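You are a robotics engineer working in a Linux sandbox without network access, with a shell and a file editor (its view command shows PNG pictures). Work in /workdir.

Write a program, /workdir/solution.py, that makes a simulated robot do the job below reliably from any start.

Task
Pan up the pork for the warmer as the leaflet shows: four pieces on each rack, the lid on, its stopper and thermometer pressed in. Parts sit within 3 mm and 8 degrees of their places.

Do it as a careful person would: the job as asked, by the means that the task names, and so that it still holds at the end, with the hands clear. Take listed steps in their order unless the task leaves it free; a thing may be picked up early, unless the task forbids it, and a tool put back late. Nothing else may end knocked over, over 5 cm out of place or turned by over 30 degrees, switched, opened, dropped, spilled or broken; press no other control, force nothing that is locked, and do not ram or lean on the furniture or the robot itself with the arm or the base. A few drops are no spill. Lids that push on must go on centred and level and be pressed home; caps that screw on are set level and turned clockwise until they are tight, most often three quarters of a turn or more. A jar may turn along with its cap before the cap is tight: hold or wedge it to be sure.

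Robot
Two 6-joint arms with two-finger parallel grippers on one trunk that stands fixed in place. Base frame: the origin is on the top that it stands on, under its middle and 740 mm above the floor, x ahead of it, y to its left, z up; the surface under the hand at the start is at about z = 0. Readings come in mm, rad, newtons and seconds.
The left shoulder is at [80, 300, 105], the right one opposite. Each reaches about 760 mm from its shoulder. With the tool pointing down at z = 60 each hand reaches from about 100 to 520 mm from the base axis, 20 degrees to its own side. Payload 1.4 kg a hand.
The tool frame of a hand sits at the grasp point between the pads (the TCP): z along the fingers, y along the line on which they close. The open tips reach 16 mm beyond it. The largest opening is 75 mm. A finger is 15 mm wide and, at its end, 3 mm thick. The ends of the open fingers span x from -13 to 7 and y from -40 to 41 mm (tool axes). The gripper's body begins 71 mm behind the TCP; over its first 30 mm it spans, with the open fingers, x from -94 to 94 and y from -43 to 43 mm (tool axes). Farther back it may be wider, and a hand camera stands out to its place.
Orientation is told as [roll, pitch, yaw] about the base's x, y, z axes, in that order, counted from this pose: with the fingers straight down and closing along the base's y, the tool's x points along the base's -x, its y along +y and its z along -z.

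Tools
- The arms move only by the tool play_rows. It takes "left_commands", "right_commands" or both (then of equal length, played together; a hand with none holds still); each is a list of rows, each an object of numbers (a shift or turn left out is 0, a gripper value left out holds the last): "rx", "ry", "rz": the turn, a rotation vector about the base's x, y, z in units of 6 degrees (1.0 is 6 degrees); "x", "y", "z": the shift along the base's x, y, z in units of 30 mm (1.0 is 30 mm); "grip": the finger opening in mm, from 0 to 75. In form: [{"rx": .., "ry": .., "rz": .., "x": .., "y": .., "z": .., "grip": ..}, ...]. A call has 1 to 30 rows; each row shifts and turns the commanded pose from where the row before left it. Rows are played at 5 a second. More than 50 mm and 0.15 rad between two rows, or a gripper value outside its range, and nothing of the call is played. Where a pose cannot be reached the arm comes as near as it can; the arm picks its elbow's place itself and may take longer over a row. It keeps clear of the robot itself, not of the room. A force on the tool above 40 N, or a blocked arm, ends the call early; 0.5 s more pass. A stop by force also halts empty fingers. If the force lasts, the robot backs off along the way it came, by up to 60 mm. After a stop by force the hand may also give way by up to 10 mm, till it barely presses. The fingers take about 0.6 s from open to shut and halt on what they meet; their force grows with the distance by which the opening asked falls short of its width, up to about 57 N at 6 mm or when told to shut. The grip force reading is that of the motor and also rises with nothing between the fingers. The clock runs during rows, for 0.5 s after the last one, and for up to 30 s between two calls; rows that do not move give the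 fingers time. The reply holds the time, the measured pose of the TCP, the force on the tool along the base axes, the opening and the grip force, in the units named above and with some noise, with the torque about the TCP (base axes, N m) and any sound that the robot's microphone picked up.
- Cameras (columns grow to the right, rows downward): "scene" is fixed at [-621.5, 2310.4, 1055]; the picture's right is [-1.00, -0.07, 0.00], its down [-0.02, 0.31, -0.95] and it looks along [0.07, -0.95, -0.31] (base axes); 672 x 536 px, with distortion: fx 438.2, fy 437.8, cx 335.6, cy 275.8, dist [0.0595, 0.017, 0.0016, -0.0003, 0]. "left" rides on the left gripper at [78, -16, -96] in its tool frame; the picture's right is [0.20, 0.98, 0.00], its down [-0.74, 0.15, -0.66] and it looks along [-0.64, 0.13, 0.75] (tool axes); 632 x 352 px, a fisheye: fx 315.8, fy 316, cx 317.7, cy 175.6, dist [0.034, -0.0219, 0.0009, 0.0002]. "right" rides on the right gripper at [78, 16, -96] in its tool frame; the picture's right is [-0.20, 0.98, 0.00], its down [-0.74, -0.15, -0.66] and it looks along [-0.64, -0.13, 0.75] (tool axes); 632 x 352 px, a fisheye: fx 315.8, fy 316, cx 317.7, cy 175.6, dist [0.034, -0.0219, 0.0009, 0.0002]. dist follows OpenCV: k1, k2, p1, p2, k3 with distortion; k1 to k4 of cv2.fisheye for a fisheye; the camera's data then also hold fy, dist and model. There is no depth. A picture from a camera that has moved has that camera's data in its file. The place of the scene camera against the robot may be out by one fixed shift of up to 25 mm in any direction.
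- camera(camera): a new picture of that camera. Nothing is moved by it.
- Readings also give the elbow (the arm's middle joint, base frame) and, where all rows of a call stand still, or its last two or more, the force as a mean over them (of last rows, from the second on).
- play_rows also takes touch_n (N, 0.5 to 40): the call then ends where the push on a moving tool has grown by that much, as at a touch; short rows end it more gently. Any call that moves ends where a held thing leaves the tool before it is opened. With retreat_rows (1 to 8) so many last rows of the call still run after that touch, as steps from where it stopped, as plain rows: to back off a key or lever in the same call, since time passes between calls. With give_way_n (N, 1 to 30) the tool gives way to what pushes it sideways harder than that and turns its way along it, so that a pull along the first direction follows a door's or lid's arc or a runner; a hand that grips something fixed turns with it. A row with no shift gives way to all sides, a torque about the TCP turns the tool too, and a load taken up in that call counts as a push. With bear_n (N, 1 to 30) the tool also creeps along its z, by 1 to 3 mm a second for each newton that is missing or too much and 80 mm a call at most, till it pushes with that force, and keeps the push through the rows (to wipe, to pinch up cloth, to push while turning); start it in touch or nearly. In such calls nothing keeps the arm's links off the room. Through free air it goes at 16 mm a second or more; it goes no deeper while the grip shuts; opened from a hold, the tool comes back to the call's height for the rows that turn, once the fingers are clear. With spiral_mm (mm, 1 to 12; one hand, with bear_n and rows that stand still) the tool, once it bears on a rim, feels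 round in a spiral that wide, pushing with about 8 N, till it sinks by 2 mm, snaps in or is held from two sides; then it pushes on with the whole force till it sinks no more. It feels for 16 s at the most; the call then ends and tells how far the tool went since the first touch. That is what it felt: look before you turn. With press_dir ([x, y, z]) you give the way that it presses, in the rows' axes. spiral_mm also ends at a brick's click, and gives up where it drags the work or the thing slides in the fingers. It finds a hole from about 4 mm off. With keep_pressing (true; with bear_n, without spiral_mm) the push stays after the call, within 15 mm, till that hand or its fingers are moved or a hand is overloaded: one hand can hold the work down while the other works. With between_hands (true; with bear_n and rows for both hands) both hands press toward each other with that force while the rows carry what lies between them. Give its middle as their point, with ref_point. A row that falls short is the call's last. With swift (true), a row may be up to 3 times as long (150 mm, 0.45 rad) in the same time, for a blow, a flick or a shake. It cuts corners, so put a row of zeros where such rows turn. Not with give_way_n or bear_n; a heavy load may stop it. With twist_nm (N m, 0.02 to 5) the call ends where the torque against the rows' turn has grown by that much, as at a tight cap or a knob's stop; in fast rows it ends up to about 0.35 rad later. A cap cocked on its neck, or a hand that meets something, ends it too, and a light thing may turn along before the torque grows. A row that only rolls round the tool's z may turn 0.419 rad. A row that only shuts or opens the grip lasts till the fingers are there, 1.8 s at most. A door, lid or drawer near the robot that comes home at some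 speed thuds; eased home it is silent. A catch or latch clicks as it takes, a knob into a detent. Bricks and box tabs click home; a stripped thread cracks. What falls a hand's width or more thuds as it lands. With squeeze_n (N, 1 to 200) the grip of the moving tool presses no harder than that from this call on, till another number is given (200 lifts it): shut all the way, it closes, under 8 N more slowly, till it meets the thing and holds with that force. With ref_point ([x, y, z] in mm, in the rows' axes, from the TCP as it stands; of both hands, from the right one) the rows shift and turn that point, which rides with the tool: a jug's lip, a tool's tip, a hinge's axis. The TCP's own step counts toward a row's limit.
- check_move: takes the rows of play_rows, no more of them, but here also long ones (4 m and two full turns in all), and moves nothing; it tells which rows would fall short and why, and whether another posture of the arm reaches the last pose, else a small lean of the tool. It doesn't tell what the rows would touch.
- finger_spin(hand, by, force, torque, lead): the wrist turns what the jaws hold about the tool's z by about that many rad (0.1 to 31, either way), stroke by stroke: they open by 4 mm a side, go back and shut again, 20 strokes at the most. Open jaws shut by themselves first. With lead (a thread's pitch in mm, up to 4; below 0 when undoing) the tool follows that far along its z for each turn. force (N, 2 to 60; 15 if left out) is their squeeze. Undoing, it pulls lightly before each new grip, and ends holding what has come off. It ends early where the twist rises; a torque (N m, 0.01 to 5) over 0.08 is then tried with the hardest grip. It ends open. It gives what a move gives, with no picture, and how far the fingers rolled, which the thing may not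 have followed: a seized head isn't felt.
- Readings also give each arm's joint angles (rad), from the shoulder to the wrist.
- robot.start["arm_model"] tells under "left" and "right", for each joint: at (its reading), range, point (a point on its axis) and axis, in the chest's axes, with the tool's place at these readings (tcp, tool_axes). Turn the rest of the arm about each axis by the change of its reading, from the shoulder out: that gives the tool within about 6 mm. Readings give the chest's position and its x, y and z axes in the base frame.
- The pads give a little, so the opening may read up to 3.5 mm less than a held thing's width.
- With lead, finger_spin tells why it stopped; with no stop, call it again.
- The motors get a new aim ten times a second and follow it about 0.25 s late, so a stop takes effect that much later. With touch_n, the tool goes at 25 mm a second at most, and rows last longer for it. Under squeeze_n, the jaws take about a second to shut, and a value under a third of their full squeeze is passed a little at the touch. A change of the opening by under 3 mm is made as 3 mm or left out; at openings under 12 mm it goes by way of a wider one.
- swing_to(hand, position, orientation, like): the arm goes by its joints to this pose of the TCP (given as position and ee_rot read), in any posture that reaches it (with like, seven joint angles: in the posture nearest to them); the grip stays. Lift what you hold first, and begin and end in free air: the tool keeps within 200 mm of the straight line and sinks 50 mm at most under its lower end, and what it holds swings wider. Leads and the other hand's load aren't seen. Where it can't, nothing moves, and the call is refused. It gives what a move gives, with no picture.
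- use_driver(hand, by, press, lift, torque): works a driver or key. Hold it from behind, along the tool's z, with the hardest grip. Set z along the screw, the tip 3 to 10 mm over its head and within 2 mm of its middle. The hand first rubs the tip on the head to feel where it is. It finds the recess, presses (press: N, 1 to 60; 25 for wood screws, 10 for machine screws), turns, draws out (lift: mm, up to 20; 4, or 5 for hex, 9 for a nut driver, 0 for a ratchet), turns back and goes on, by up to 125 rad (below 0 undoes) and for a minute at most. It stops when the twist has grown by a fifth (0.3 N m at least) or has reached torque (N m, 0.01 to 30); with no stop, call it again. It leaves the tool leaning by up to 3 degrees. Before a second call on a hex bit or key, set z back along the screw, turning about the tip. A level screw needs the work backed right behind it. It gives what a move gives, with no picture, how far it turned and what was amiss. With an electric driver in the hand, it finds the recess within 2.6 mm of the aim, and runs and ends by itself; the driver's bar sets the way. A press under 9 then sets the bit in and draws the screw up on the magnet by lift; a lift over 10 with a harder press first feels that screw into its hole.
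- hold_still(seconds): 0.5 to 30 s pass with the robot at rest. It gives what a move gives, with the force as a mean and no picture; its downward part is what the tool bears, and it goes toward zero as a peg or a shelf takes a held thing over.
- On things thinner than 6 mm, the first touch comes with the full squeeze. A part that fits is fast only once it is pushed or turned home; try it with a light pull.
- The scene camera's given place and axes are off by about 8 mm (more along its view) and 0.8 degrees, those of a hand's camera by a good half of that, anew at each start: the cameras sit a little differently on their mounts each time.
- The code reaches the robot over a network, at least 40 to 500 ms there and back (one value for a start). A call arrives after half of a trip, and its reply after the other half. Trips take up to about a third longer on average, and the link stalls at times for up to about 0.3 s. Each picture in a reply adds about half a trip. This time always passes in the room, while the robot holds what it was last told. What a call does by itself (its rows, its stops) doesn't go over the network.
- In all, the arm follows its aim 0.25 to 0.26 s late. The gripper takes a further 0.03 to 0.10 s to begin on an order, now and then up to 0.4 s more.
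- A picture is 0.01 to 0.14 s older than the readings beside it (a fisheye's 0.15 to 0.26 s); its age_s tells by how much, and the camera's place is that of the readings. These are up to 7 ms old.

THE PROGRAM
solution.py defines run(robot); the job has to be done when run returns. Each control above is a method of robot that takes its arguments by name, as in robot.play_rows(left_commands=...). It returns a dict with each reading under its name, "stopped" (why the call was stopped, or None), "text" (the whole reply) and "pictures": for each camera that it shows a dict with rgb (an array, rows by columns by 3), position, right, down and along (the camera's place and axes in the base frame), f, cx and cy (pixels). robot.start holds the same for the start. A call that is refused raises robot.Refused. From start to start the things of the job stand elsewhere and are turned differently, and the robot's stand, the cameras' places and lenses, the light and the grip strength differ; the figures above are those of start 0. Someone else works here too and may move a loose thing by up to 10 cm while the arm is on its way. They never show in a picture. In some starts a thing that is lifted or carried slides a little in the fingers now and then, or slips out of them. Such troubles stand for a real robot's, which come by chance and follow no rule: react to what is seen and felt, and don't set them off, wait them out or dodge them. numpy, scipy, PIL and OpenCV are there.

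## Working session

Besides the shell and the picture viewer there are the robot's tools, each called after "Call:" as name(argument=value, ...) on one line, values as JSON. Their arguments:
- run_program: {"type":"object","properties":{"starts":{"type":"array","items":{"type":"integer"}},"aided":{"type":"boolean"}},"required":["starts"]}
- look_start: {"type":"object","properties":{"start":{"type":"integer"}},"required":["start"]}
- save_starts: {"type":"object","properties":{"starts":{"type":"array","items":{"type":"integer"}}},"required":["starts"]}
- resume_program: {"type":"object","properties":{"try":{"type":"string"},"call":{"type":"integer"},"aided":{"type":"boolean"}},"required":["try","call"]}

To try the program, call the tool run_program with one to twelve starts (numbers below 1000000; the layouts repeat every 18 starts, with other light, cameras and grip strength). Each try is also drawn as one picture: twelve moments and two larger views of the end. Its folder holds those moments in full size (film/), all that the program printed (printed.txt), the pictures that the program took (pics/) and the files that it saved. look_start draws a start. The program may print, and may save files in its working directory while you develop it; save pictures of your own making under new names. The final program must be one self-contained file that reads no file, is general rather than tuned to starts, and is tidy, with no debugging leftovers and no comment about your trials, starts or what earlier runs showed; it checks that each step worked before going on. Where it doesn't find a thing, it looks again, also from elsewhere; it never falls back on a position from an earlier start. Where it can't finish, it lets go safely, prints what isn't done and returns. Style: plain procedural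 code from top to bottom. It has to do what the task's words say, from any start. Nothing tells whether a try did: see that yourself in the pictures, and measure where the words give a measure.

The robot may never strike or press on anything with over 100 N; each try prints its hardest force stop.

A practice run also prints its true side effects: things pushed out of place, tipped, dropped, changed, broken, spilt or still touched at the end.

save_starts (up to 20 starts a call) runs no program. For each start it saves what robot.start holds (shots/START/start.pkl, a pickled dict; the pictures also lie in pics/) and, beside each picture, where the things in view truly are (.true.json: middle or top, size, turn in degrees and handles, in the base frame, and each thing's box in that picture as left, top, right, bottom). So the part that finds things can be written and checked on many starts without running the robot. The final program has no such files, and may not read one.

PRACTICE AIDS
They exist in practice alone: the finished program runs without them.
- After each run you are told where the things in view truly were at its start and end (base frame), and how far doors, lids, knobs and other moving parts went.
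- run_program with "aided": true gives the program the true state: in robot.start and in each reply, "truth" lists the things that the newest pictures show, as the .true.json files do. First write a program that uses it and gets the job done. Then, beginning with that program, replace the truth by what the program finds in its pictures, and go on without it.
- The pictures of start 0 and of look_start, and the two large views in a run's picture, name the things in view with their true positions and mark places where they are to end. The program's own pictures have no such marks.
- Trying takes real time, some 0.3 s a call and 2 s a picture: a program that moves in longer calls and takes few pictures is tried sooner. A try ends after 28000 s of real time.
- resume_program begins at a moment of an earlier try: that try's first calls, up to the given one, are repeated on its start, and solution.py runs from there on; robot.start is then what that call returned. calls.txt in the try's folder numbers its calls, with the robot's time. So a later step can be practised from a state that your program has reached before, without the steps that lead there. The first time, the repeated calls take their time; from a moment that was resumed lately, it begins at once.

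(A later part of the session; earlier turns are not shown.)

```bash
cd /workdir; cat src/b_models.py src/c_fit.py src/d_search.py
```

```text
# ------------------------------------------------------------------ models of the things

GREY, MEAT, RED, BLUE = range(4)


def strip(corners, spacing, radius=0.0, bright=0, face=(0, 0), up=UP, channel=GREY):
    """Edge samples along a polyline.

    A row holds the point, the tangent, the brighter side, the direction that it shows to, the radius
    if it is a bright bar, and the picture channel.  Sides count outward from a counterclockwise loop.
    """
    corners = np.array(corners, float)
    steps = np.diff(corners, axis=0)
    ends = np.r_[0, np.cumsum(length(steps))]
    count = max(round(ends[-1] / spacing), 1)
    places = (np.arange(count) + 0.5) * ends[-1] / count
    index = np.searchsorted(ends, places) - 1
    tangents = unit(steps[index])
    outward = unit(np.cross(tangents, up))
    return np.column_stack([corners[index] + (places - ends[index])[:, None] * tangents, tangents, bright * outward,
                            face[0] * outward + face[1] * np.array(up), np.full(count, radius), np.full(count, channel)])


def loop(half_x, half_y, corner, z, x=0.0, y=0.0):
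    """A closed counterclockwise rectangle with round corners."""
    arcs = []
    for quarter, signs in enumerate([(1, 1), (-1, 1), (-1, -1), (1, -1)]):
        angles = (quarter + np.linspace(0, 1, 7)) * np.pi / 2
        centre = np.multiply(signs, (half_x - corner, half_y - corner)) + (x, y)
        arcs.append(np.c_[centre + corner * np.c_[np.cos(angles), np.sin(angles)], np.full(7, z)])
    return np.vstack(arcs + [arcs[0][:1]])


def ring(radius, z, x=0.0, y=0.0):
    return loop(radius, radius, radius, z, x, y)


def slab(half_x, half_y, corner, low, high, x=0.0, y=0.0, wall=1e3):
    """An upright solid over a rounded rectangle; hollow if a wall thickness is given."""
    return np.array([x, y, (low + high) / 2, half_x - corner, half_y - corner, (high - low) / 2, corner, wall])


def distance_to(solids, points, beyond):
    """Signed distance from points to the nearest of the (pose, slabs) solids, exact up to beyond."""
    flat = points.reshape(-1, 3)
    nearest = np.full(len(flat), beyond + 1.0)
    for pose, slabs in solids:
        local = (flat - pose[:3, 3]) @ pose[:3, :3]
        size = slabs[:, 3:6] + slabs[:, 6:7] * [1, 1, 0] + beyond
        close = np.all((local > (slabs[:, :3] - size).min(0)) & (local < (slabs[:, :3] + size).max(0)), 1)
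        if close.any():
            x, y, z = np.moveaxis(np.abs(local[close, None] - slabs[:, :3]) - slabs[:, 3:6], -1, 0)
            side = np.hypot(np.maximum(x, 0), np.maximum(y, 0)) + np.minimum(np.maximum(x, y), 0) - slabs[:, 6]
            side = np.maximum(side, -side - slabs[:, 7])
            gap = np.hypot(np.maximum(side, 0), np.maximum(z, 0)) + np.minimum(np.maximum(side, z), 0)
            nearest[close] = np.minimum(nearest[close], gap.min(1))
    return nearest.reshape(points.shape[:-1])


def model(name, slabs, edges=(), bodies=(), **options):
    """A kind of thing; its origin lies on the surface that it stands on.

    slabs fill its volume, edges are its visible lines, and bodies are convex parts known by their outline.
    """
    traits = dict(channel=GREY, roughness=0.3, spacing=3.0, needed=0.45, period=np.pi, opaque=True, mass=0.02)
    return Record(name=name, slabs=np.array(slabs), edges=np.vstack([np.zeros((0, 14)), *edges]), bodies=list(bodies),
                  **{**traits, **options})


def rack_model(name, deck, half_width):
    """Wires along x at the height deck, raised cross bars, a tab in the middle and four legs."""
    bars = (-133.6, -73.5, 73.5, 133.6)
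    edges = [strip([(-128, y, deck), (128, y, deck)], 20, 1.2) for y in np.linspace(-60, 60, 11)]
    edges += [strip([(x, -56, deck + 6.9), (x, 56, deck + 6.9)], 4, 1.5) for x in bars]
    edges += [strip([(0, -22, deck + 32.3), (0, 22, deck + 32.3)], 4, 2)]
    slabs = [slab(136, 62, 0, deck - 2, deck + 1.5), slab(2, 25, 0, deck, deck + 33)]
    slabs += [slab(1.5, 62, 0, deck, deck + 8.5, x) for x in bars]
    slabs += [slab(2, 2, 0, 0, deck, x, y) for x in (-116, 116) for y in (2 - half_width, half_width - 2)]
    return model(name, slabs, edges, opaque=False, mass=0.15)


def lathe(*profile):
    """Corners of a round convex body from (radius, z) pairs."""
    return np.vstack([ring(radius, z) for radius, z in profile])


LOW_DECK, TALL_DECK, GRATE_TOP = 7.9, 60.4, 18.0
GROMMET_X, GROMMET_Z = 73.3, 79.0
PAN = model("pan", [slab(158, 92, 39, 55, 60, wall=9), slab(153, 87, 34, 30, 55, wall=5),
                    slab(150, 84, 31, 0, 30, wall=5), slab(145, 80, 30, 0, 2)],
            [strip(loop(148.8, 82.9, 31, 60), 7, bright=1), strip(loop(157.6, 91.8, 39.6, 59.2), 7)], needed=0.4)
LOW_RACK = rack_model("low rack", LOW_DECK, 62.5)
TALL_RACK = rack_model("tall rack", TALL_DECK, 76)
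LID = model("lid", [slab(157, 91, 39, 0, 9), slab(149, 83, 30, 9, 45), slab(143, 77, 26, 45, 78),
                    slab(42, 6, 6, 78, 113)],
            [strip(loop(156.3, 90.2, 38.3, 5.7), 8, face=(1, 0.1)), strip(loop(139.5, 73.6, 23, 70.7), 9, face=(1, 0.8)),
             strip([(-24, 0, 107.3), (24, 0, 107.3)], 3, 5), strip(ring(11.4, GROMMET_Z, -GROMMET_X), 3, bright=-1),
             strip(ring(4.2, GROMMET_Z, -GROMMET_X), 3, bright=1), strip(ring(9.3, GROMMET_Z, GROMMET_X), 3, bright=-1)],
            needed=0.4, mass=0.4)
GRATE = model("grate", [slab(152, 140, 4, 0, GRATE_TOP)],
              [strip([(-146, y, 17), (146, y, 17)], 20, 1.5) for y in np.linspace(-126.4, 126.4, 15)]
              + [strip(loop(151, 137.4, 4, 11.4), 8)], needed=0.35, opaque=False)
PORK = model("pork", [slab(50, 21.5, 20, 0, 28), slab(44, 16, 15, 28, 40)],
             bodies=[np.vstack([loop(x, y, y, z) for x, y, z in
                                ((46, 17, 2.5), (50.3, 19.5, 10), (50.4, 20.5, 20), (44, 17.5, 32), (33, 10.5, 38.6))])],
             channel=MEAT, roughness=1.3, spacing=4.0, needed=0.4, mass=0.1)
STOPPER = model("stopper", [slab(5, 5, 5, 0, 10), slab(13, 13, 13, 10, 14), slab(8.5, 8.5, 8.5, 14, 29)],
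                bodies=[lathe((5, 0), (5.5, 10)), lathe((13, 10), (13, 13.5)), lathe((7.5, 13.5), (8.5, 28.5))],
                channel=RED, spacing=1.5, period=0.0)
THERMOMETER = model("thermometer", [slab(2, 2, 2, 0, 25), slab(21, 21, 21, 25, 38.5)],
                    [strip(ring(19.5, 38.3), 2, bright=-1)], needed=0.55, period=0.0)
HOLDER = model("holder", [slab(60, 22, 0, 0, 30), slab(81, 11, 0, 0, 5)],
               bodies=[np.vstack([loop(60, 22, 0, 0), loop(60, 22, 0, 30)])], channel=BLUE, roughness=0.6)
LEAFLET = model("leaflet", [slab(212, 96 - z / 4, 0, z, z + 45, y=z / 4) for z in range(0, 265, 45)],
                [strip([(-210, -94, 3), (210, -94, 3), (210, 42, 265), (-210, 42, 265), (-210, -94, 3)], 12,
                       bright=-1, up=(0, -0.89, 0.46))], roughness=2.0, needed=0.35, period=2 * np.pi)
# ------------------------------------------------------------------ fitting a model to a picture

NEAR = np.array([5, 5, 7, 2 * DEG, 2 * DEG, 3 * DEG])


def edges_of(kind, pose, camera):
    """The model's edges in the table frame, with the outline that its round bodies show to this camera."""
    edges = np.vstack([kind.edges] + outline(kind, (inverse(pose) @ camera)[:3, 3]))
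    edges[:, :12] = (edges[:, :12].reshape(-1, 4, 3) @ pose[:3, :3].T).reshape(-1, 12)
    edges[:, :3] += pose[:3, 3]
    return edges


def outline(kind, eye):
    """Edge samples round the union of the model's convex bodies, as seen from eye."""
    ahead = unit(-eye)
    across = unit(np.cross(ahead, np.eye(3)[np.argmin(np.abs(ahead))]))
    plane = np.stack([across, np.cross(ahead, across)], 1)
    rims = []
    for body in kind.bodies:
        depths = (body - eye) @ ahead / length(eye)
        flat = np.float32((body - eye) @ plane / depths[:, None])
        order = cv2.convexHull(flat, returnPoints=False)[:, 0]
        order = np.r_[order, order[0]]
        rims.append((flat[order], depths[order]))
    parts = []
    for flat, depths in rims:
        part = strip(flat @ plane.T, kind.spacing, bright=-1, up=ahead, channel=kind.channel)
        ends = np.r_[0, np.cumsum(length(np.diff(flat, axis=0)))]
        depth = np.interp((np.arange(len(part)) + 0.5) * ends[-1] / len(part), ends, depths)
        clear = np.ones(len(part), bool)
        for other, _ in rims:
            if other is not flat:
                clear &= [cv2.pointPolygonTest(other, point, True) < -0.3 for point in (part[:, :3] @ plane).tolist()]
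        part[:, :3] = eye + (part[:, :3] - eye) * depth[:, None]
        parts.append(part[clear])
    return parts


def sample(image, pixels):
    flat = np.float32(pixels).reshape(len(pixels), -1, 2)
    return cv2.remap(image, flat, None, cv2.INTER_LINEAR, borderMode=cv2.BORDER_REPLICATE).reshape(pixels.shape[:-1])


def in_picture(view, points):
    """Which points lie in the part of the picture that the fingers leave free."""
    pixels = project(carry(inverse(view.camera), points))
    inside = np.all((pixels > 0) & (pixels < [WIDTH - 1, HEIGHT - 1]), -1)
    columns, rows = np.moveaxis(np.where(inside[..., None], pixels, 0).round().astype(int), -1, 0)
    return inside & view.free[rows, columns]


def in_sight(view, edges, screens=(), backdrops=()):
    """Which edge samples face the camera, lie in the picture, are behind no screen and before no backdrop."""
    back = view.camera[:3, 3] - edges[:, :3]
    seen = in_picture(view, edges[:, :3]) & (np.sum(back * edges[:, 9:12], 1) >= 0)
    seen &= length(np.cross(unit(back), edges[:, 3:6])) > 0.2
    for solids, steps in ((screens, np.geomspace(4, 260, 24)), (backdrops, -np.arange(5, 200, 12))):
        if len(solids) and seen.any():
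            steps = np.minimum(steps, length(back[seen])[:, None] - 30)
            rays = edges[seen, None, :3] + steps[..., None] * unit(back[seen])[:, None]
            seen[seen] = distance_to(solids, rays, 1).min(1) > 1
    return seen


def profiles(view, edges, centre, reach):
    """How strongly each edge shows at half-pixel steps across it, and how a change of pose moves it."""
    into_camera = inverse(view.camera)
    points = edges[:, :3]
    pixels = project(carry(into_camera, points))
    slopes = np.stack([project(carry(into_camera, points + step)) - pixels for step in np.eye(3)], 1)
    along = unit(np.einsum("ni,nij->nj", edges[:, 3:6], slopes))
    across = along[:, ::-1] * [1, -1]
    gradient = np.einsum("nij,nj->ni", slopes, across)
    offsets = np.arange(-reach, reach + 0.1, 0.5)
    is_bar = edges[:, 12] > 0
    half_width = np.where(is_bar, np.maximum(length(gradient) * edges[:, 12], 0.9), 0)
    sides = np.stack([-half_width + 0.8, -half_width - 0.8, half_width + 0.8, half_width - 0.8], 1)
    spots = (pixels[:, None, None, None] + (sides[:, :, None] + offsets)[..., None, None] * across[:, None, None, None]
             + np.array([-1.5, 0, 1.5])[:, None] * along[:, None, None, None])
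    values = np.zeros(spots.shape[:3])
    for channel in np.unique(edges[:, 13]).astype(int):
        chosen = edges[:, 13] == channel
        values[chosen] = sample(view.images[channel], spots[chosen]).mean(-1)
    rise, fall = values[:, 0] - values[:, 1], values[:, 3] - values[:, 2]
    sign = np.sign(np.sum(gradient * edges[:, 6:9], 1))[:, None]
    strength = np.where(is_bar[:, None], (rise + fall) / 2 - np.abs(rise - fall) / 4,
                        np.where(sign == 0, np.abs(rise), rise * sign))
    return strength, np.hstack([gradient, np.cross(points - centre, gradient)])


def peaks(strength):
    """Offsets in pixels and weights of the local maxima of each profile."""
    before, here, after = strength[:, :-2], strength[:, 1:-1], strength[:, 2:]
    is_peak = (here >= before) & (here > after) & (here > 0.025)
    offsets = (np.arange(here.shape[1]) - (here.shape[1] - 1) / 2) / 2
    offsets = offsets + 0.25 * (before - after) / np.minimum(before - 2 * here + after, -1e-6)
    return np.where(is_peak, offsets, 0), np.where(is_peak, np.tanh(here / 0.12), 0)


def best_guess(strength, jacobian, spread):
    """The change of pose, drawn from its spread, that puts the most samples on edges."""
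    random = np.random.default_rng(0)
    root, rows = np.linalg.cholesky(spread), np.arange(len(strength))
    response = np.float32(np.pad(np.tanh(np.maximum(strength, 0) / 0.15), ((0, 0), (1, 1))))
    middle = response.shape[1] // 2
    chosen = np.zeros((1, 6))
    for size, count in ((1.1, 1500), (0.45, 60), (0.2, 50), (0.08, 40)):
        blur = max(size * middle / 16, 1)
        smooth = cv2.GaussianBlur(response, (0, 1), blur, sigmaY=0.01)
        draws = np.vstack([chosen, (chosen + size * random.normal(size=(count, len(chosen), 6))).reshape(-1, 6)])
        columns = np.clip(np.rint(2 * draws @ (jacobian @ root).T).astype(int) + middle, 0, 2 * middle)
        scores = smooth[rows, columns].mean(1) - 0.002 * length(draws) ** 2
        chosen = draws[np.argsort(-scores)[:10]]
    return root @ chosen[0]


def fit(view, kind, expected, spread, hidden_by=(), start=None):
    """Fit a model near its expected pose, or near start; gives the pose, its spread and how well it matched.

    score is the part of the visible edges that was found beyond chance, share the part that was visible.
    """
    pose, firmness = expected if start is None else start, np.linalg.inv(spread)
    for stage, width in enumerate((0, 1.5, 1.0, 0.7)):
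        edges = edges_of(kind, pose, view.camera)
        if stage < 2 or kind.bodies:
            seen = in_sight(view, edges, *hidden_by)
        if seen.sum() < 12:
            return Record(pose=expected, score=0.0, share=0.0, surprise=0.0)
        edges = edges[seen]
        if stage == 0:
            jacobian = profiles(view, edges, pose[:3, 3], 0)[1]
            near = spread if start is None else np.linalg.inv(firmness + np.diag(NEAR ** -2.0))
            reach = np.ceil(min(3 * np.percentile(np.sqrt(np.sum(jacobian @ near * jacobian, 1)), 80), 30))
            if reach > 3:
                pose = nudge(pose, best_guess(*profiles(view, edges, pose[:3, 3], reach), near))
            continue
        slack = np.hypot(1, kind.roughness * FOCAL[0] / np.median(length(edges[:, :3] - view.camera[:3, 3])))
        width *= slack
        reach = np.ceil(5 * width)
        strength, jacobian = profiles(view, edges, pose[:3, 3], reach)
        offsets, weights = peaks(strength)
        so_far, step = difference(pose, expected), np.zeros(6)
        for _ in range(4):
            belief = weights * np.exp(-0.5 * ((offsets - (jacobian @ step)[:, None]) / width) ** 2)
            total = belief.sum(1)
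            trust = total / (total + 0.15) / slack ** 2
            target = np.sum(belief * offsets, 1) / (total + 1e-9)
            information = firmness + jacobian.T @ (jacobian * trust[:, None])
            step = np.linalg.solve(information, jacobian.T @ (trust * target) - firmness @ so_far)
        pose = nudge(pose, step)
    chance = min(weights.sum(1).mean() * 1.25 * width / (reach - 0.5), 0.8)
    step = difference(pose, expected)
    return Record(pose=pose, spread=np.linalg.inv(information), step=step, surprise=step @ firmness @ step,
                  score=(belief.max(1).mean() - chance) / (1 - chance), share=seen.mean(), edges=edges, found=belief.max(1))
# ------------------------------------------------------------------ searching a picture

CELL, MARGIN = 6.0, 40
DIRECTIONS = np.arange(12) * np.pi / 12


def ground(centre, radius, z, cell):
    """A level square grid of points, indexed by x and then by y."""
    steps = np.arange(-radius, radius, cell) + cell / 2
    x, y = np.meshgrid(centre[0] + steps, centre[1] + steps, indexing="ij")
    return np.stack([x, y, np.full_like(x, z)], -1)


def edge_maps(view, channel, centre, radius, z):
    """Per direction and per cell of a level plane: how clearly a step up, a step down, a bar or any step shows."""
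    points = ground(centre, radius, z, CELL / 2)
    seen = in_picture(view, points) & (length(points - view.camera[:3, 3]) < 750)
    flat = sample(view.images[channel], project(carry(inverse(view.camera), points)))
    dx, dy, dxx, dyy, dxy = (cv2.Sobel(flat, -1, in_y, in_x, scale=0.25)
                             for in_x, in_y in ((1, 0), (0, 1), (2, 0), (0, 2), (1, 1)))
    slope, twist = np.hypot(dx, dy) + 1e-6, np.hypot(dxx - dyy, 2 * dxy) + 1e-6
    step_size = np.tanh(slope / 0.15) * seen
    bar_size = np.tanh(np.maximum(twist - dxx - dyy, 0) / 0.4) * seen
    maps = []
    for angle in np.float32(DIRECTIONS):
        cosine = (dx * np.cos(angle) + dy * np.sin(angle)) / slope
        double = ((dyy - dxx) * np.cos(2 * angle) - 2 * dxy * np.sin(2 * angle)) / twist
        layers = [size * np.maximum(1 - (1 - agreement) / fade, 0) for size, agreement, fade in
                  ((step_size, cosine, 0.1), (step_size, -cosine, 0.1), (bar_size, double, 0.4))]
        maps.append([cv2.dilate(layer, np.ones((4, 4)))[1::2, 1::2] for layer in layers])
    maps = np.array(maps)
    maps = np.concatenate([maps, maps[:, :2].max(1, keepdims=True)], 1)
    return np.int8(100 * (maps - 0.6 * maps.mean(0)))


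def search(view, kind, rest, centre, radius, count, cache):
    """The turns and level shifts of the pose rest, within radius of centre, that best explain a picture."""
    size = 2 * round(radius / CELL)
    edges = edges_of(kind, rest, shift(z=2000))
    edges = edges[::max(len(edges) // 110, 1)]
    if kind.bodies:
        edges[:, 2] = edges[:, 2].mean()
    levels = [(kind.channel, z) for z in np.round(edges[:, 2] / 16 + 0.01) * 16]
    for channel, z in set(levels) - set(cache):
        cache[channel, z] = edge_maps(view, channel, centre, (size / 2 + MARGIN) * CELL, z)
    normals = np.cross(edges[:, 3:6], UP)
    polarity = np.sign(np.sum(normals * edges[:, 6:9], 1))
    yaws = np.arange(0, (kind.period if rest[2, 2] > 0.99 else 2 * np.pi) + 0.01, 4 * DEG)
    scores = np.zeros((len(yaws), size, size), np.int16)
    for score, yaw in zip(scores, yaws):
        cells = np.rint(carry(turn(2, yaw), edges[:, :3])[:, :2] / CELL).astype(int) + MARGIN
        facing = np.rint((np.arctan2(normals[:, 1], normals[:, 0]) + yaw + np.pi * (polarity < 0)) * 12 / np.pi) % 24
        layers = np.where(edges[:, 12] > 0, 2, np.where(polarity == 0, 3, facing // 12))
        for (i, j), level, direction, layer in zip(cells.tolist(), levels, (facing % 12).astype(int), layers.astype(int)):
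            score += cache[level][direction, layer, i:i + size, j:j + size]
    best, best_yaw, poses = scores.max(0), yaws[scores.argmax(0)], []
    while len(poses) < count and best.max() > 15 * len(edges):
        i, j = np.unravel_index(best.argmax(), best.shape)
        x, y = centre[:2] + (np.array([i, j]) - size / 2 + 0.5) * CELL
        poses.append(shift(x, y) @ turn(2, best_yaw[i, j]) @ rest)
        best[max(i - 4, 0):i + 5, max(j - 4, 0):j + 5] = 0
    return poses
```

```bash
cd /workdir; cat src/e_filter.py src/f_find.py
```

```text
# ------------------------------------------------------------------ the estimate of arms and things

# An arm's errors: joint offsets, joint give per N m, a drift that fades with posture, and its mount.
OFFSETS, GIVE, DRIFT, BASE = slice(0, 6), slice(6, 12), slice(12, 18), slice(18, 24)
USUAL_ERRORS = np.r_[np.r_[np.zeros(6), 0, 0.06, 0, 0.15, 0.75, 0, np.zeros(6)] * DEG, 2.8, 0, -1, 0, -0.87 * DEG, 0]
ERROR_SIZES = np.r_[np.r_[0.6, 0.6, 0.7, 2.7, 1.8, 2.7, 0.001, 0.03, 0.03, 0.2, 0.25, 0.3,
                          0.1, 0.08, 0.1, 0.15, 0.15, 0.15] * DEG, 11, 4, 4, np.array([0.3, 0.55, 0.1]) * DEG]
BACKLASH = np.array([0.14, 0, 0, 0, 0.04, 0.04]) * DEG
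MOUNT_SIZES = np.array([4, 4, 4, 0.5 * DEG, 0.5 * DEG, 0.5 * DEG])


def new_world(robot):
    arms = {hand: Record(hand=hand, errors=USUAL_ERRORS.copy(), slot=slice(24 * index, 24 * index + 24),
                         camera=camera_mount(hand), mount_spread=np.diag(MOUNT_SIZES ** 2), held=None,
                         joints=np.zeros(6), last_look=np.zeros(6), slack=np.zeros(6))
            for index, hand in enumerate(SIDE)}
    world = Record(robot=robot, arms=arms, things=[], spread=np.diag(np.tile(ERROR_SIZES, 2) ** 2))
    note(world, robot.start)
    return world


def note(world, reply):
    """Take in the readings of a reply."""
    for hand, arm in world.arms.items():
        joints = np.delete(reply[hand + "_joint angles"], 2)
        arm.slack = np.clip(arm.slack - (joints - arm.joints), -BACKLASH, BACKLASH)
        arm.joints, arm.opening = joints, reply[hand + "_grip_width"]
        if arm.held:
            arm.held.pose = tool_pose(arm) @ arm.held.grip
    return reply


def joint_errors(arm, joints, load=None):
    load = (arm.held.kind.mass if arm.held else 0.0) if load is None else load
    return arm.errors[OFFSETS] + arm.errors[DRIFT] + arm.errors[GIVE] * weight_torques(arm.hand, links(arm.hand, joints), load)


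def mount_error(arm):
    return nudge(mount(arm.hand), arm.errors[BASE]) @ inverse(mount(arm.hand))


def true_links(arm, joints):
    """Where the links truly are at these joint readings."""
    return mount_error(arm) @ links(arm.hand, joints + joint_errors(arm, joints))


def tool_pose(arm):
    return true_links(arm, arm.joints + arm.slack)[6]


def joints_for(arm, tool):
    """The joint readings at which the tool truly has this pose."""
    joints = solve_joints(arm.hand, inverse(mount_error(arm)) @ tool)
    return joints - joint_errors(arm, joints)


def turned_spread(pose, sizes):
    """The spread in table axes of errors whose sizes are given along the pose's heading."""
    axes = np.kron(np.eye(2), turn(2, heading(pose))[:3, :3])
    return axes @ np.diag(np.square(sizes)) @ axes.T


def add_thing(world, kind):
    count = len(world.spread)
    world.spread = np.pad(world.spread, (0, 6))
    world.things.append(Record(kind=kind, slot=slice(count, count + 6), pose=None, place=None))
    return world.things[-1]


def forget(world, thing, pose, sizes):
    """Start a thing's estimate anew at this pose."""
    thing.pose = pose
    world.spread[thing.slot] = world.spread[:, thing.slot] = 0
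    world.spread[thing.slot, thing.slot] = turned_spread(pose, sizes)


def loosen(world, thing, sizes):
    world.spread[thing.slot, thing.slot] += turned_spread(thing.pose, sizes)


def solids(things):
    return [(thing.pose, thing.kind.slabs) for thing in things if thing.pose is not None]


def blinds(world, thing):
    """The solids that may hide a thing, and those against which its outline would not show."""
    others = [other for other in world.things if other is not thing]
    return (solids(other for other in others if other.kind.opaque),
            solids(other for other in others if other.kind.channel == thing.kind.channel != GREY))


def aim(world, view):
    """Bring a view's camera pose up to date; the drift of other postures is forgotten on the way."""
    arm = view.arm
    kept = np.exp(-length(view.joints - arm.last_look) / 1.2)
    arm.last_look = view.joints
    arm.errors[DRIFT] *= kept
    index = np.arange(arm.slot.start, arm.slot.stop)[DRIFT]
    world.spread[index] *= kept
    world.spread[:, index] *= kept
    world.spread[index, index] += (1 - kept ** 2) * ERROR_SIZES[DRIFT] ** 2
    view.camera = true_links(arm, view.joints)[6] @ arm.camera


def arm_effect(world, arm, joints, point):
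    """How the errors of the estimate shift and turn a point that rides with the hand."""
    frames = true_links(arm, joints)
    axes = joint_axes(arm.hand, frames)
    by_joint = np.hstack([np.cross(axes, point - frames[:6, :3, 3]), axes]).T
    by_mount = np.eye(6)
    by_mount[:3, 3:] = np.cross(np.eye(3), point - mount(arm.hand)[:3, 3]).T
    effect = np.zeros((6, len(world.spread)))
    effect[:, arm.slot] = np.hstack([by_joint, by_joint * weight_torques(arm.hand, frames), by_joint, by_mount])
    return effect


def fit_noise(kind, ray):
    """What a fit to one picture may be off by, for the model is not exact; most of it along the ray."""
    span = length(kind.slabs[:, 3:5] + kind.slabs[:, 6:7]).max()
    error = kind.roughness / 1.5 + length(ray) / 1500
    noise = np.diag(np.square([error] * 3 + [2 * error / span] * 2 + [error / span]))
    noise[:3, :3] += np.outer(ray, ray) * (error / span) ** 2
    return noise


def absorb(world, effect, spread, step, new_spread):
    """Kalman update: a quantity that was expected with this spread has moved by step and has new_spread."""
    gain = np.linalg.solve(spread, effect @ world.spread).T
    change = gain @ step
    world.spread -= gain @ (spread - new_spread) @ gain.T
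    world.spread = (world.spread + world.spread.T) / 2
    for arm in world.arms.values():
        arm.errors = arm.errors + change[arm.slot]
    for thing in world.things:
        if thing.pose is not None:
            thing.pose = nudge(thing.pose, change[thing.slot])


def observe(world, view, thing, start=None):
    """Fit a thing where it is expected and, if it is there, learn from the fit."""
    aim(world, view)
    centre = thing.pose[:3, 3]
    effect = -arm_effect(world, view.arm, view.joints, centre)
    effect[:, thing.slot] = np.eye(6)
    spread = effect @ world.spread @ effect.T + fit_noise(thing.kind, centre - view.camera[:3, 3])
    found = fit(view, thing.kind, thing.pose, spread, blinds(world, thing), start)
    found.good = found.score > thing.kind.needed and found.share > 0.15 and found.surprise < 28
    if found.good:
        absorb(world, effect, spread, found.step, found.spread)
    return found


def remember(world):
    return world.spread.copy(), [(item, vars(item).copy()) for item in [*world.arms.values(), *world.things]]


def recall(world, memory):
    world.spread = memory[0].copy()
    for item, fields in memory[1]:
        vars(item).update(fields)


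# ------------------------------------------------------------------ pictures

FINGER = np.array([(6.7, 0, 16), (6.7, 2.6, 16), (-5.5, 0, 16), (-5.5, 2.6, 16),
                   (6.7, 0, -10.4), (6.7, 7.5, -10.4), (-27, 0, -10.4), (-27, 7.5, -10.4),
                   (6.7, 2, -53.3), (6.7, 25.5, -53.3), (-64, 2, -53.3), (-64, 25.5, -53.3),
                   (6.7, 2, -72), (6.7, 25.5, -72), (-64, 2, -72), (-64, 25.5, -72)])


def free_pixels(arm):
    """The part of the picture that the gripper does not cover."""
    free = np.ones((HEIGHT, WIDTH), np.uint8)
    parts = [FINGER[rows] * [1, side, 1] + [0, side * arm.opening / 2, 0]
             for side in (1, -1) for rows in (slice(0, 8), slice(4, 16))]
    shares = np.linspace(0, 1, 5)[:, None, None, None]
    for corners in parts + [loop(45, 48, 0, -60, -38)[::7], loop(45, 48, 0, -75, -38)[::7]]:
        dense = (shares * corners + (1 - shares) * corners[:, None]).reshape(-1, 3)
        cv2.fillConvexPoly(free, cv2.convexHull(project(carry(inverse(arm.camera), dense)).astype(np.int32)), 0)
    return cv2.erode(free, np.ones((9, 9)), borderValue=0) > 0


def channels(rgb):
    """Log brightness, and three cuts of a redness that is blind to grey, to brass and to the colour cast."""
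    logs = np.log(cv2.GaussianBlur(np.float32(rgb), (0, 0), 0.7) + 12)
    redness = logs @ np.float32([1, -1.6, 0.6])
    redness -= np.median(redness[np.abs(redness - np.percentile(redness[::5], 30)) < 0.1])
    return [logs.mean(2), 1.5 * np.clip(redness, 0.02, 0.28), np.maximum(redness - 0.35, 0), np.maximum(-2 * redness, 0)]


def take_view(world, arm):
    rgb = world.robot.camera(camera=arm.hand)["pictures"][arm.hand]["rgb"]
    view = Record(arm=arm, joints=arm.joints + arm.slack, free=free_pixels(arm), images=channels(rgb))
    aim(world, view)
    return view


def find_camera_mount(arm, view):
    """Correct the camera's place on the hand from the edges of the open fingers."""
    edges = []
    for side in (1, -1):
        corners = FINGER * [1, side, 1] + [0, side * arm.opening / 2, 0]
        far_edge = [(-5.6, side * arm.opening / 2, 15.3), (-48, side * (arm.opening / 2 + 2.2), -34.6)]
        edges += [strip(corners[[0, 1, 5, 9]], 2, bright=-side, up=(1, 0, 0)), strip(far_edge, 3, bright=side, up=(1, 0, 0))]
    on_hand = Record(camera=arm.camera, images=view.images, free=np.indices((HEIGHT, WIDTH))[0] < 295)
    found = fit(on_hand, model("fingers", [], edges), np.eye(4), arm.mount_spread)
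    if found.score > 0.5 and found.surprise < 28:
        arm.camera = inverse(found.pose) @ arm.camera
        arm.mount_spread = found.spread + np.diag((MOUNT_SIZES / 20) ** 2)
    return found


# ------------------------------------------------------------------ finding things

WANTED = [PAN, GRATE, LOW_RACK, TALL_RACK, LID, HOLDER, LEAFLET] + [PORK] * 8 + [STOPPER, THERMOMETER]
SMALL = ("pork", "stopper", "thermometer")
ON_TABLE = np.array([60, 60, 0.3, 0.1 * DEG, 0.1 * DEG, 0.5])


def doubt(kind):
    """The sizes of the errors of a pose that a search has given."""
    if kind is PORK:
        return np.array([12, 12, 7, 2 * DEG, 10 * DEG, 12 * DEG])
    return np.array([12, 12, 5, 2 * DEG, 2 * DEG, 0.01]) if kind.name in SMALL else ON_TABLE


def middle(kind, pose):
    return carry(pose, UP[None] * (kind.slabs[:, 2] + kind.slabs[:, 5]).max() / 2)[0]


def onto_support(world, thing, pose, eye):
    """Slide a small thing along the line of sight until it stands on something."""
    if thing.kind.name not in SMALL:
        return pose
    ray = middle(thing.kind, pose) - eye
    steps = (np.arange(150, -1, -3.0) - pose[2, 3])[:, None] / ray[2] * ray
    supports = solids(other for other in world.things if other is not thing and other.kind in (GRATE, PAN, LID, LOW_RACK, TALL_RACK))
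    stands = np.r_[distance_to(supports, pose[:3, 3] + steps[:-1], 1) < 1, True]
    return shift(*steps[stands.argmax()]) @ pose


def sightings(world, view, things, centre, radius, floor=0.0):
    """Search one picture for things of these kinds; gives the fits that are worth a closer look."""
    aim(world, view)
    cache, results = {}, []
    for thing in things:
        kind = thing.kind
        for pose in search(view, kind, shift(z=floor), centre, radius, 9 if kind is PORK else 3, cache):
            pose = onto_support(world, thing, pose, view.camera[:3, 3])
            effect = arm_effect(world, view.arm, view.joints, pose[:3, 3])
            spread = (effect @ world.spread @ effect.T + turned_spread(pose, doubt(kind))
                      + fit_noise(kind, pose[:3, 3] - view.camera[:3, 3]))
            found = fit(view, kind, pose, spread, blinds(world, thing)[:1], pose)
            if found.score > kind.needed and found.share > 0.35 and found.surprise < 20:
                results.append(Record(kind=kind, view=view, rest=pose, seen=inverse(view.camera) @ found.pose,
                                      quality=found.score * np.sqrt(found.share)))
    return sorted(results, key=lambda sighting: -sighting.quality)


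def seen_pose(world, sighting, like):
    """Where a sighting puts its thing now, turned by the thing's symmetry to head as like does."""
    aim(world, sighting.view)
    pose = sighting.view.camera @ sighting.seen
    return pose @ turn(2, np.pi) if sighting.kind.period == np.pi and pose[:3, 0] @ like[:3, 0] < 0 else pose


def adopt(world, thing, sighting):
    """Start a thing's estimate from a sighting, unless another thing is there."""
    pose = seen_pose(world, sighting, sighting.rest)
    others = solids(other for other in world.things if other is not thing)
    if distance_to(others, middle(thing.kind, pose)[None], 0)[0] < 0:
        return False
    forget(world, thing, shift(*pose[:2, 3], sighting.rest[2, 3]) @ turn(2, heading(pose)), doubt(thing.kind))
    return observe(world, sighting.view, thing, pose).good


def agreement(world, views, thing):
    """Fit a thing in all views, nearest first; how much more speaks for its being there than against it."""
    ordered = sorted(views, key=lambda view: length(view.camera[:3, 3] - thing.pose[:3, 3]))
    fits = [observe(world, view, thing) for view in ordered if length(view.camera[:3, 3] - thing.pose[:3, 3]) < 680]
    return sum(found.share * (1 if found.good else -1) for found in fits)


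def sight_table(world, views, things):
    """Search what each view shows of the table."""
    kinds = list({thing.kind.name: thing for thing in things}.values())
    results = []
    for view in views:
        ahead = view.camera[:3, 2] - 0.15 * view.camera[:3, 1]
        centre = view.camera[:3, 3] + ahead * min(view.camera[2, 3] / max(-ahead[2], 0.1), 500)
        results += sightings(world, view, kinds, centre, 390)
    return sorted(results, key=lambda sighting: -sighting.quality)


def calibrate(world, views):
    """Learn the arms' errors from the parts that can be told from a single picture."""
    landmarks = [thing for thing in world.things if thing.kind in (PAN, GRATE, LOW_RACK, TALL_RACK)]
    left = sight_table(world, views, landmarks)
    for _ in range(2):
        waiting, left = left, []
        for sighting in waiting:
            thing, memory = next(thing for thing in landmarks if thing.kind is sighting.kind), remember(world)
            if not (adopt(world, thing, sighting) if thing.pose is None
                    else observe(world, sighting.view, thing, seen_pose(world, sighting, thing.pose)).good):
                recall(world, memory)
                left.append(sighting)
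    for thing in landmarks:
        thing.pose = None
    world.spread *= 4


def identify(world, views, things, candidates):
    """Give each thing the best of the sightings that the other views bear out."""
    for thing in things:
        for sighting in [sighting for sighting in candidates if sighting.kind is thing.kind]:
            candidates.remove(sighting)
            memory = remember(world)
            if adopt(world, thing, sighting) and agreement(world, views, thing) > 0.5:
                break
            recall(world, memory)
```

```bash
cd /workdir; cat dev/lib.py dev/logs.py dev/shim.py dev/e4.py dev/t1.py
```

```text
import glob as _g
for _f in sorted(_g.glob('/workdir/src/[a-y]_*.py')): exec(compile(open(_f).read(),_f,'exec'))
from logs import *
def show(rgb,sets,camera,sc=2,gamma=.6):
    im=cv2.resize((255*(rgb[...,::-1]/255)**gamma).astype(np.uint8),None,fx=sc,fy=sc,interpolation=cv2.INTER_CUBIC)
    for P,good in sets:
        for u,g in zip(project(carry(inverse(camera),P[:,:3])),np.broadcast_to(good,len(P))):
            cv2.circle(im,tuple(np.round(((u+.5)*sc-.5)*8).astype(int).tolist()),8,(0,255,0) if g>.4 else (255,0,255),-1,cv2.LINE_AA,3)
    return im
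def grey(rgb): return cv2.GaussianBlur(np.log(rgb.astype(np.float32).mean(2)+12),(0,0),.7)
def bundle(items,build,G,sig,iters=(2.,1.5,1.,.8,.7),prior=None,verbose=True):
    """items: records with view,pose,spread,key; refine shape parameters G with a free pose per item"""
    keys=[k for k in G if sig.get(k,sig.get('*'))];G=dict(G);G0=dict(G);S=np.array([sig.get(k,sig.get('*')) for k in keys])
    for it in items: it.pose0=it.pose.copy()
    for width in iters:
        H=np.diag(1/S**2.);g=-np.array([G[k]-G0[k] for k in keys])/S**2.;back=[];sc=[];cache={}
        for it in items:
            if it.key not in cache:
                E0=build(G,it.key);D=[]
                for k in keys:
                    E=build({**G,k:G[k]+1e-3},it.key);D.append((E[:,:3]-E0[:,:3])/1e-3 if len(E)==len(E0) else E0[:,:3]*0)
                cache[it.key]=E0,np.array(D)
            E0,D=cache[it.key];E=edges_of(Record(edges=E0,bodies=[]),it.pose,it.view.camera);seen=in_sight(it.view,E,getattr(it,'screens',()))
            if seen.sum()<12: continue
            st,J=profiles(it.view,E[seen],it.pose[:3,3],np.ceil(3*width));off,wt=peaks(st)
            b=wt*np.exp(-.5*(off/width)**2);tot=b.sum(1);tr=tot/(tot+.15);y=(b*off).sum(1)/(tot+1e-9);it.edges=E[seen];it.found=b.max(1);it.seen=seen;sc.append(it.found.mean())
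            K=np.einsum('kni,ni->nk',D[:,seen]@it.pose[:3,:3].T,J[:,:3]);F=np.linalg.inv(it.spread)
            A=np.linalg.inv(F+J.T@(J*tr[:,None]));B=J.T@(K*tr[:,None]);a=J.T@(tr*y)-F@difference(it.pose,it.pose0)
            H+=K.T@(K*tr[:,None])-B.T@A@B;g+=K.T@(tr*y)-B.T@A@a;back.append((it,A,B,a))
        d=np.linalg.solve(H,g)*1.3
        for k,v in zip(keys,d): G[k]+=v
        for it,A,B,a in back: it.pose=nudge(it.pose,A@(a*1.3-B@d))
        if verbose: print(width,np.mean(sc).round(3),end='; ')
    print({k:round(float(G[k]),2) for k in G});return G
import pickle,glob,numpy as np,cv2,os,json
np.set_printoptions(precision=2,suppress=True,linewidth=200)
def entries(run):
    f=open(run+'/log.pkl','rb');out=[]
    while True:
        try: out.append(pickle.load(f))
        except Exception: return out
def shots(run):
    """camera shots of a logged run: dicts with hand, joints, opening, rgb, truth"""
    out=[];L=entries(run);files=sorted(f for f in glob.glob(run+'/pics/*t.png') if '/000_' not in f);k=0
    for n,name,args,d in L:
        if 'left_position' in d: prev=d
        if name=='camera':
            h=args['camera']
            if h=='scene': continue
            out.append(dict(hand=h,joints=np.delete(prev[h+'_joint angles'],2),opening=prev[h+'_grip_width'],rgb=cv2.imread(files[k])[...,::-1].copy(),truth=d.get('truth',[]),n=n,file=files[k],prev=prev));k+=1
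    return out
def truth(run):
    """union of all true things seen early in the run"""
    T=[]
    for n,name,args,d in entries(run):
        for t in d.get('truth',[]):
            if not any(t['name']==u['name'] and (t['name']!='pork piece' or np.hypot(*(np.array(t['centre'][:2])-u['centre'][:2]))<25) for u in T): T.append(t)
    return T
def grid(ims,cols,out='v/a.jpg',q=92):
    H=max(i.shape[0] for i in ims);W=max(i.shape[1] for i in ims)
    ims=[cv2.copyMakeBorder(i,0,H-i.shape[0],0,W-i.shape[1],0) for i in ims]
    while len(ims)%cols: ims.append(np.zeros_like(ims[0]))
    cv2.imwrite(out,np.vstack([np.hstack(ims[i:i+cols]) for i in range(0,len(ims),cols)]),[1,q])


# ---- development shim
import pickle as _pk, time as _tm
class _Proxy:
    def __init__(s, robot):
        s._r = robot; s.start = robot.start; s.Refused = robot.Refused; s.n = 0; s.truth = {}
        s.f = open('log.pkl', 'wb'); s._put('start', {}, robot.start)
    def _put(s, name, args, r):
        d = {k: v for k, v in r.items() if k != 'pictures'}
        d['pictures'] = {h: {k: v for k, v in p.items() if k != 'rgb'} for h, p in r.get('pictures', {}).items()}
        if 'truth' in r: s.last_truth = r['truth']
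        _pk.dump((s.n, name, args, d), s.f); s.f.flush()
    def __getattr__(s, name):
        def call(**k):
            s.n += 1
            try: r = getattr(s._r, name)(**k)
            except s.Refused as e:
                print('REFUSED', s.n, name, e); raise
            s._put(name, k, r); return r
        return call
_run = run
def run(robot):
    np.set_printoptions(precision=2, suppress=True, linewidth=200)
    t = _tm.time()
    _run(_Proxy(robot))
    print('real %.0f s, cpu %.0f s' % (_tm.time() - t, _tm.process_time()))
ROW_UNIT = np.array([30, 30, 30, 6 * DEG, 6 * DEG, 6 * DEG])
SURVEY = [((-1.4, -0.2, 1.4, 1.4, 1.2, 1.9), 75), ((-1.3, 0.5, 0.7, 1.4, 0.8, 1.9), 75),
          ((-0.5, -0.4, 1.8, 1.4, 0.7, 1.9), 75), ((-0.7, 0.0, 1.4, 1.3, 0.6, 1.9), 0),
          ((0.3, 0.4, 0.8, 1.4, 1.1, 1.9), 0), ((0.3, 0.1, 1.3, 1.2, 0.7, 1.9), 0),
          ((0.3, -0.3, 1.75, 1.4, 1.57, 0.0), 75), ((1.2, -0.6, 2.0, 1.4, 2.6, -1.9), 0),
          ((0.2, -0.2, 1.7, 1.4, 2.5, -1.9), 0), ((-0.6, -0.1, 1.5, 1.4, 2.2, -1.5), 75)]
def go(robot, st, h, q, grip):
    q0 = np.delete(st[0][h + '_joint angles'], 2)
    path = np.linspace(q0, q, 60); T = links(h, path)[:, 6]
    d = np.array([difference(b, a) for a, b in zip(T, T[1:])])
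    cost = np.r_[0, np.cumsum(np.maximum(length(d[:, :3]) / 46, length(d[:, 3:]) / .14))]
    n = int(np.ceil(cost[-1] + 1)); wts = np.ones(n); wts[0] = wts[-1] = .5
    at = np.r_[0, np.cumsum(wts)] / wts.sum() * cost[-1]
    T = links(h, np.stack([np.interp(at, cost, path[:, j]) for j in range(6)], 1))[:, 6]
    rows = [dict(zip(('x', 'y', 'z', 'rx', 'ry', 'rz'), map(float, difference(b, a) / ROW_UNIT)), grip=grip) for a, b in zip(T, T[1:])] + [{'x': 0.0}]
    for i in range(0, len(rows), 30): st[0] = robot.play_rows(**{h + '_commands': rows[i:i + 30]})
    q1 = np.delete(st[0][h + '_joint angles'], 2)
    return q1
def run(robot):
    st = [robot.start]
    for h in SIDE:
        q = np.delete(st[0][h + '_joint angles'], 2)
        go(robot, st, h, (q[0], -0.2, 1.5, 1.4, 1.57, 0), 75)
    for h in ('right', 'left'):
        for q, g in SURVEY:
            q1 = go(robot, st, h, q, g); s = st[0]['stopped']
            p = robot.camera(camera=h)['pictures'][h]
            st[0] = robot.hold_still(seconds=0.5); q2 = np.delete(st[0][h + '_joint angles'], 2)
            c = links(h, q1)[6] @ camera_mount(h)
            open('mv.txt', 'a').write(f"{h} {(q1 - q) * 1000} {(q2 - q1) * 1000} {(p['along'] - c[:3, 2]) * 1000} {s} {st[0]['clock']}\n")
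        go(robot, st, h, (-1.3, -0.3, 1.5, 1.4, 1.57, 0), 75)
# offline survey test on logged runs
from lib import *
import lib,sys,time
NAME={'pan':'small roaster pan','low rack':'low pan rack','tall rack':'tall pan rack','lid':'domed pan lid','grate':'cooling grate','pork':'pork piece','stopper':'vent stopper','thermometer':'pan thermometer','leaflet':'leaflet'}
def replay(run):
    L=entries(run);S={v['n']:v for v in shots(run)}
    rob=Record(start=L[0][3]);w=new_world(rob);V=[]
    for n,name,a,d in L[1:]:
        if 'left_position' in d: note(w,d)
        if n in S:
            rob.camera=lambda camera:{'pictures':{camera:{'rgb':S[n]['rgb']}}};arm=w.arms[S[n]['hand']];v=take_view(w,arm);v.n=n;v.rgb=S[n]['rgb'];V.append(v)
            if arm.opening>70: f=find_camera_mount(arm,v);v.mount=(round(f.score,2),round(f.surprise))
    return w,V
def compare(w,T,verbose=True):
    A=[];B=[]
    for t in w.things:
        if t.pose is not None and t.kind in(PAN,GRATE,LOW_RACK,TALL_RACK,LID): A.append(t.pose[:2,3]);B.append([u for u in T if u['name']==NAME[t.kind.name]][0]['centre'][:2])
    A=np.array(A);B=np.array(B);a=A-A.mean(0);b=B-B.mean(0);th=np.arctan2((a[:,0]*b[:,1]-a[:,1]*b[:,0]).sum(),(a*b).sum());G=shift(*B.mean(0))@turn(2,th)@shift(*-A.mean(0))
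    out=f'gauge {(B-A).mean(0)} {th/DEG:.1f} |'
    for t in w.things:
        if t.pose is None: out+=f' MISSING {t.kind.name} |';continue
        if t.kind is HOLDER: continue
        p=G@t.pose;c=middle(t.kind,p);us=[u for u in T if u['name']==NAME[t.kind.name]]
        if not us: out+=f' notruth {t.kind.name} {c} |';continue
        u=min(us,key=lambda u:length(c-u['centre']));e=c-u['centre'];dy=((heading(p)/DEG-u['yaw']+90)%180-90)*(t.kind.period>0)
        bad=np.abs(e).max()>(3 if t.kind is not LEAFLET else 10) or abs(dy)>4
        if bad or verbose: out+=f" {t.kind.name[:4]} {e.round(1)} {dy:.1f}{' t%d/%d'%(u['tilt'],np.arcsin(p[2,0])/DEG) if t.kind is PORK else ''}{' BAD' if bad else ''} |"
    return out
if __name__=='__main__':
  for s in sys.argv[1:]:
    run=f'runs/006_start{s}';t0=time.time();w,V=replay(run);T=truth(run)
    for k in WANTED: add_thing(w,k)
    t1=time.time();calibrate(w,V);t2=time.time()
    big=[t for t in w.things if t.kind.name not in SMALL];identify(w,V,big,sight_table(w,V,big));t3=time.time()
    small=[t for t in w.things if t.kind.name in SMALL];identify(w,V,small,sight_table(w,V,small));t4=time.time()
    print(s,np.diff([t0,t1,t2,t3,t4]).round(),compare(w,T,len(sys.argv)==2));print('   mounts',[v.mount for v in V if hasattr(v,'mount')])
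    pickle.dump((w.arms,w.things,w.spread),open(f'/tmp/world{s}.pkl','wb'))
```

```bash
cd /workdir; export OMP_NUM_THREADS=1; (timeout 560 python3 dev/t1.py 0 2 3 5 6 7 > /tmp/a.txt 2>&1 &) ; timeout 560 python3 dev/t1.py 9 12 14 16 17 > /tmp/b.txt 2>&1; sleep 60; cat /tmp/a.txt /tmp/b.txt
```

```text
0 [ 1. 19. 43. 12.] gauge [20.67 -8.13] -0.4 | MISSING holder | pork [0.2 3.7 0.7] -0.2 t0/0 BAD | pork [-3.   0.3  0.7] -0.5 t0/0 BAD | MISSING pork |
   mounts [(np.float64(0.89), 1), (np.float64(0.77), 0), (np.float64(0.36), 0), (np.float64(0.51), 1), (np.float64(0.78), 0), (np.float64(0.77), 5), (np.float64(0.54), 1), (np.float64(0.41), 1), (np.float64(0.51), 1), (np.float64(0.58), 0)]
2 [ 1. 17. 41.  9.] gauge [0.77 0.63] 0.3 |
   mounts [(np.float64(0.88), 4), (np.float64(0.65), 1), (np.float64(0.61), 1), (np.float64(0.75), 0), (np.float64(0.63), 0), (np.float64(0.83), 7), (np.float64(0.83), 1), (np.float64(0.3), 1), (np.float64(0.76), 0), (np.float64(0.55), 0)]
3 [ 1. 15. 39. 10.] gauge [-3.54 -3.62] -0.1 | pork [-0.3 -0.1  4.1] 0.7 t0/-5 BAD | MISSING pork | MISSING pork |
   mounts [(np.float64(0.88), 3), (np.float64(0.75), 0), (np.float64(0.35), 0), (np.float64(0.64), 1), (np.float64(0.75), 0), (np.float64(0.79), 7), (np.float64(0.41), 1), (np.float64(0.3), 1), (np.float64(0.59), 0), (np.float64(0.32), 1)]
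5 [ 1. 15. 40.  9.] gauge [-14.65   2.62] 0.7 | pork [-1.   0.1  3.3] 3.3 t0/0 BAD | ther [-0.6 -0.1  4. ] -0.0 BAD |
   mounts [(np.float64(0.85), 0), (np.float64(0.73), 0), (np.float64(0.46), 1), (np.float64(0.56), 0), (np.float64(0.79), 0), (np.float64(0.86), 4), (np.float64(0.73), 1), (np.float64(0.32), 1), (np.float64(0.52), 0), (np.float64(0.35), 1)]
6 [ 1. 15. 41. 11.] gauge [1.29 0.61] 0.0 | pork [ 1.7  4.8 10.1] -1.4 t124/1 BAD |
   mounts [(np.float64(0.84), 1), (np.float64(0.7), 0), (np.float64(0.27), 1), (np.float64(0.72), 1), (np.float64(0.77), 0), (np.float64(0.78), 4), (np.float64(0.68), 1), (np.float64(0.41), 0), (np.float64(0.69), 1), (np.float64(0.47), 1)]
7 [ 1. 15. 41.  9.] gauge [-2.74 -7.48] -0.3 | MISSING holder | pork [-1.1 -1.   6.7] 2.2 t88/2 BAD | pork [-0.7  2.6  4.4] 1.5 t0/-2 BAD | pork [-1.2  3.5  2.3] 0.6 t0/0 BAD |
   mounts [(np.float64(0.89), 7), (np.float64(0.69), 0), (np.float64(0.45), 1), (np.float64(0.7), 0), (np.float64(0.75), 0), (np.float64(0.9), 7), (np.float64(0.85), 0), (np.float64(0.46), 1), (np.float64(0.7), 0), (np.float64(0.49), 1)]
9 [ 1. 20. 45. 11.] gauge [-4.61 -1.91] 0.2 | pork [-0.4  3.1 10.2] 0.4 t124/3 BAD | ther [-0.  -1.8  4. ] 0.0 BAD |
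   mounts [(np.float64(0.92), 4), (np.float64(0.73), 1), (np.float64(0.27), 1), (np.float64(0.6), 1), (np.float64(0.59), 0), (np.float64(0.87), 1), (np.float64(0.71), 1), (np.float64(0.49), 1), (np.float64(0.59), 1), (np.float64(0.66), 0)]
12 [ 1. 18. 42.  9.] gauge [-5.48 -1.49] -0.0 | pork [-2.8  2.4  6.2] -0.8 t124/-1 BAD | pork [3.4 2.1 7.8] 2.6 t124/1 BAD |
   mounts [(np.float64(0.89), 2), (np.float64(0.65), 0), (np.float64(0.42), 1), (np.float64(0.75), 1), (np.float64(0.73), 0), (np.float64(0.88), 2), (np.float64(0.83), 1), (np.float64(0.36), 1), (np.float64(0.71), 0), (np.float64(0.62), 0)]
14 [ 1. 15. 41. 11.] gauge [-8.27  4.29] 0.5 | MISSING holder | pork [3.2 1.8 1.1] 0.5 t0/-2 BAD | MISSING pork | stop [ 3.   1.1 -3.5] -0.0 BAD |
   mounts [(np.float64(0.89), 2), (np.float64(0.67), 1), (np.float64(0.24), 0), (np.float64(0.78), 0), (np.float64(0.69), 0), (np.float64(0.76), 3), (np.float64(0.63), 0), (np.float64(0.36), 1), (np.float64(0.64), 1), (np.float64(0.58), 1)]
16 [ 1. 17. 39.  9.] gauge [ 0.31 -1.97] 0.2 | pork [-0.6  2.4  7.2] 0.2 t88/-2 BAD |
   mounts [(np.float64(0.89), 1), (np.float64(0.75), 0), (np.float64(0.39), 0), (np.float64(0.83), 0), (np.float64(0.65), 1), (np.float64(0.89), 1), (np.float64(0.86), 0), (np.float64(0.3), 0), (np.float64(0.7), 0), (np.float64(0.68), 1)]
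17 [ 1. 15. 43.  9.] gauge [ 1.04 -5.47] -0.1 | MISSING holder | pork [ 0.3 -0.8  3. ] 0.6 t0/-2 BAD |
   mounts [(np.float64(0.91), 4), (np.float64(0.74), 1), (np.float64(0.34), 0), (np.float64(0.5), 2), (np.float64(0.63), 2), (np.float64(0.75), 2), (np.float64(0.37), 1), (np.float64(0.52), 1), (np.float64(0.55), 1), (np.float64(0.7), 1)]
```

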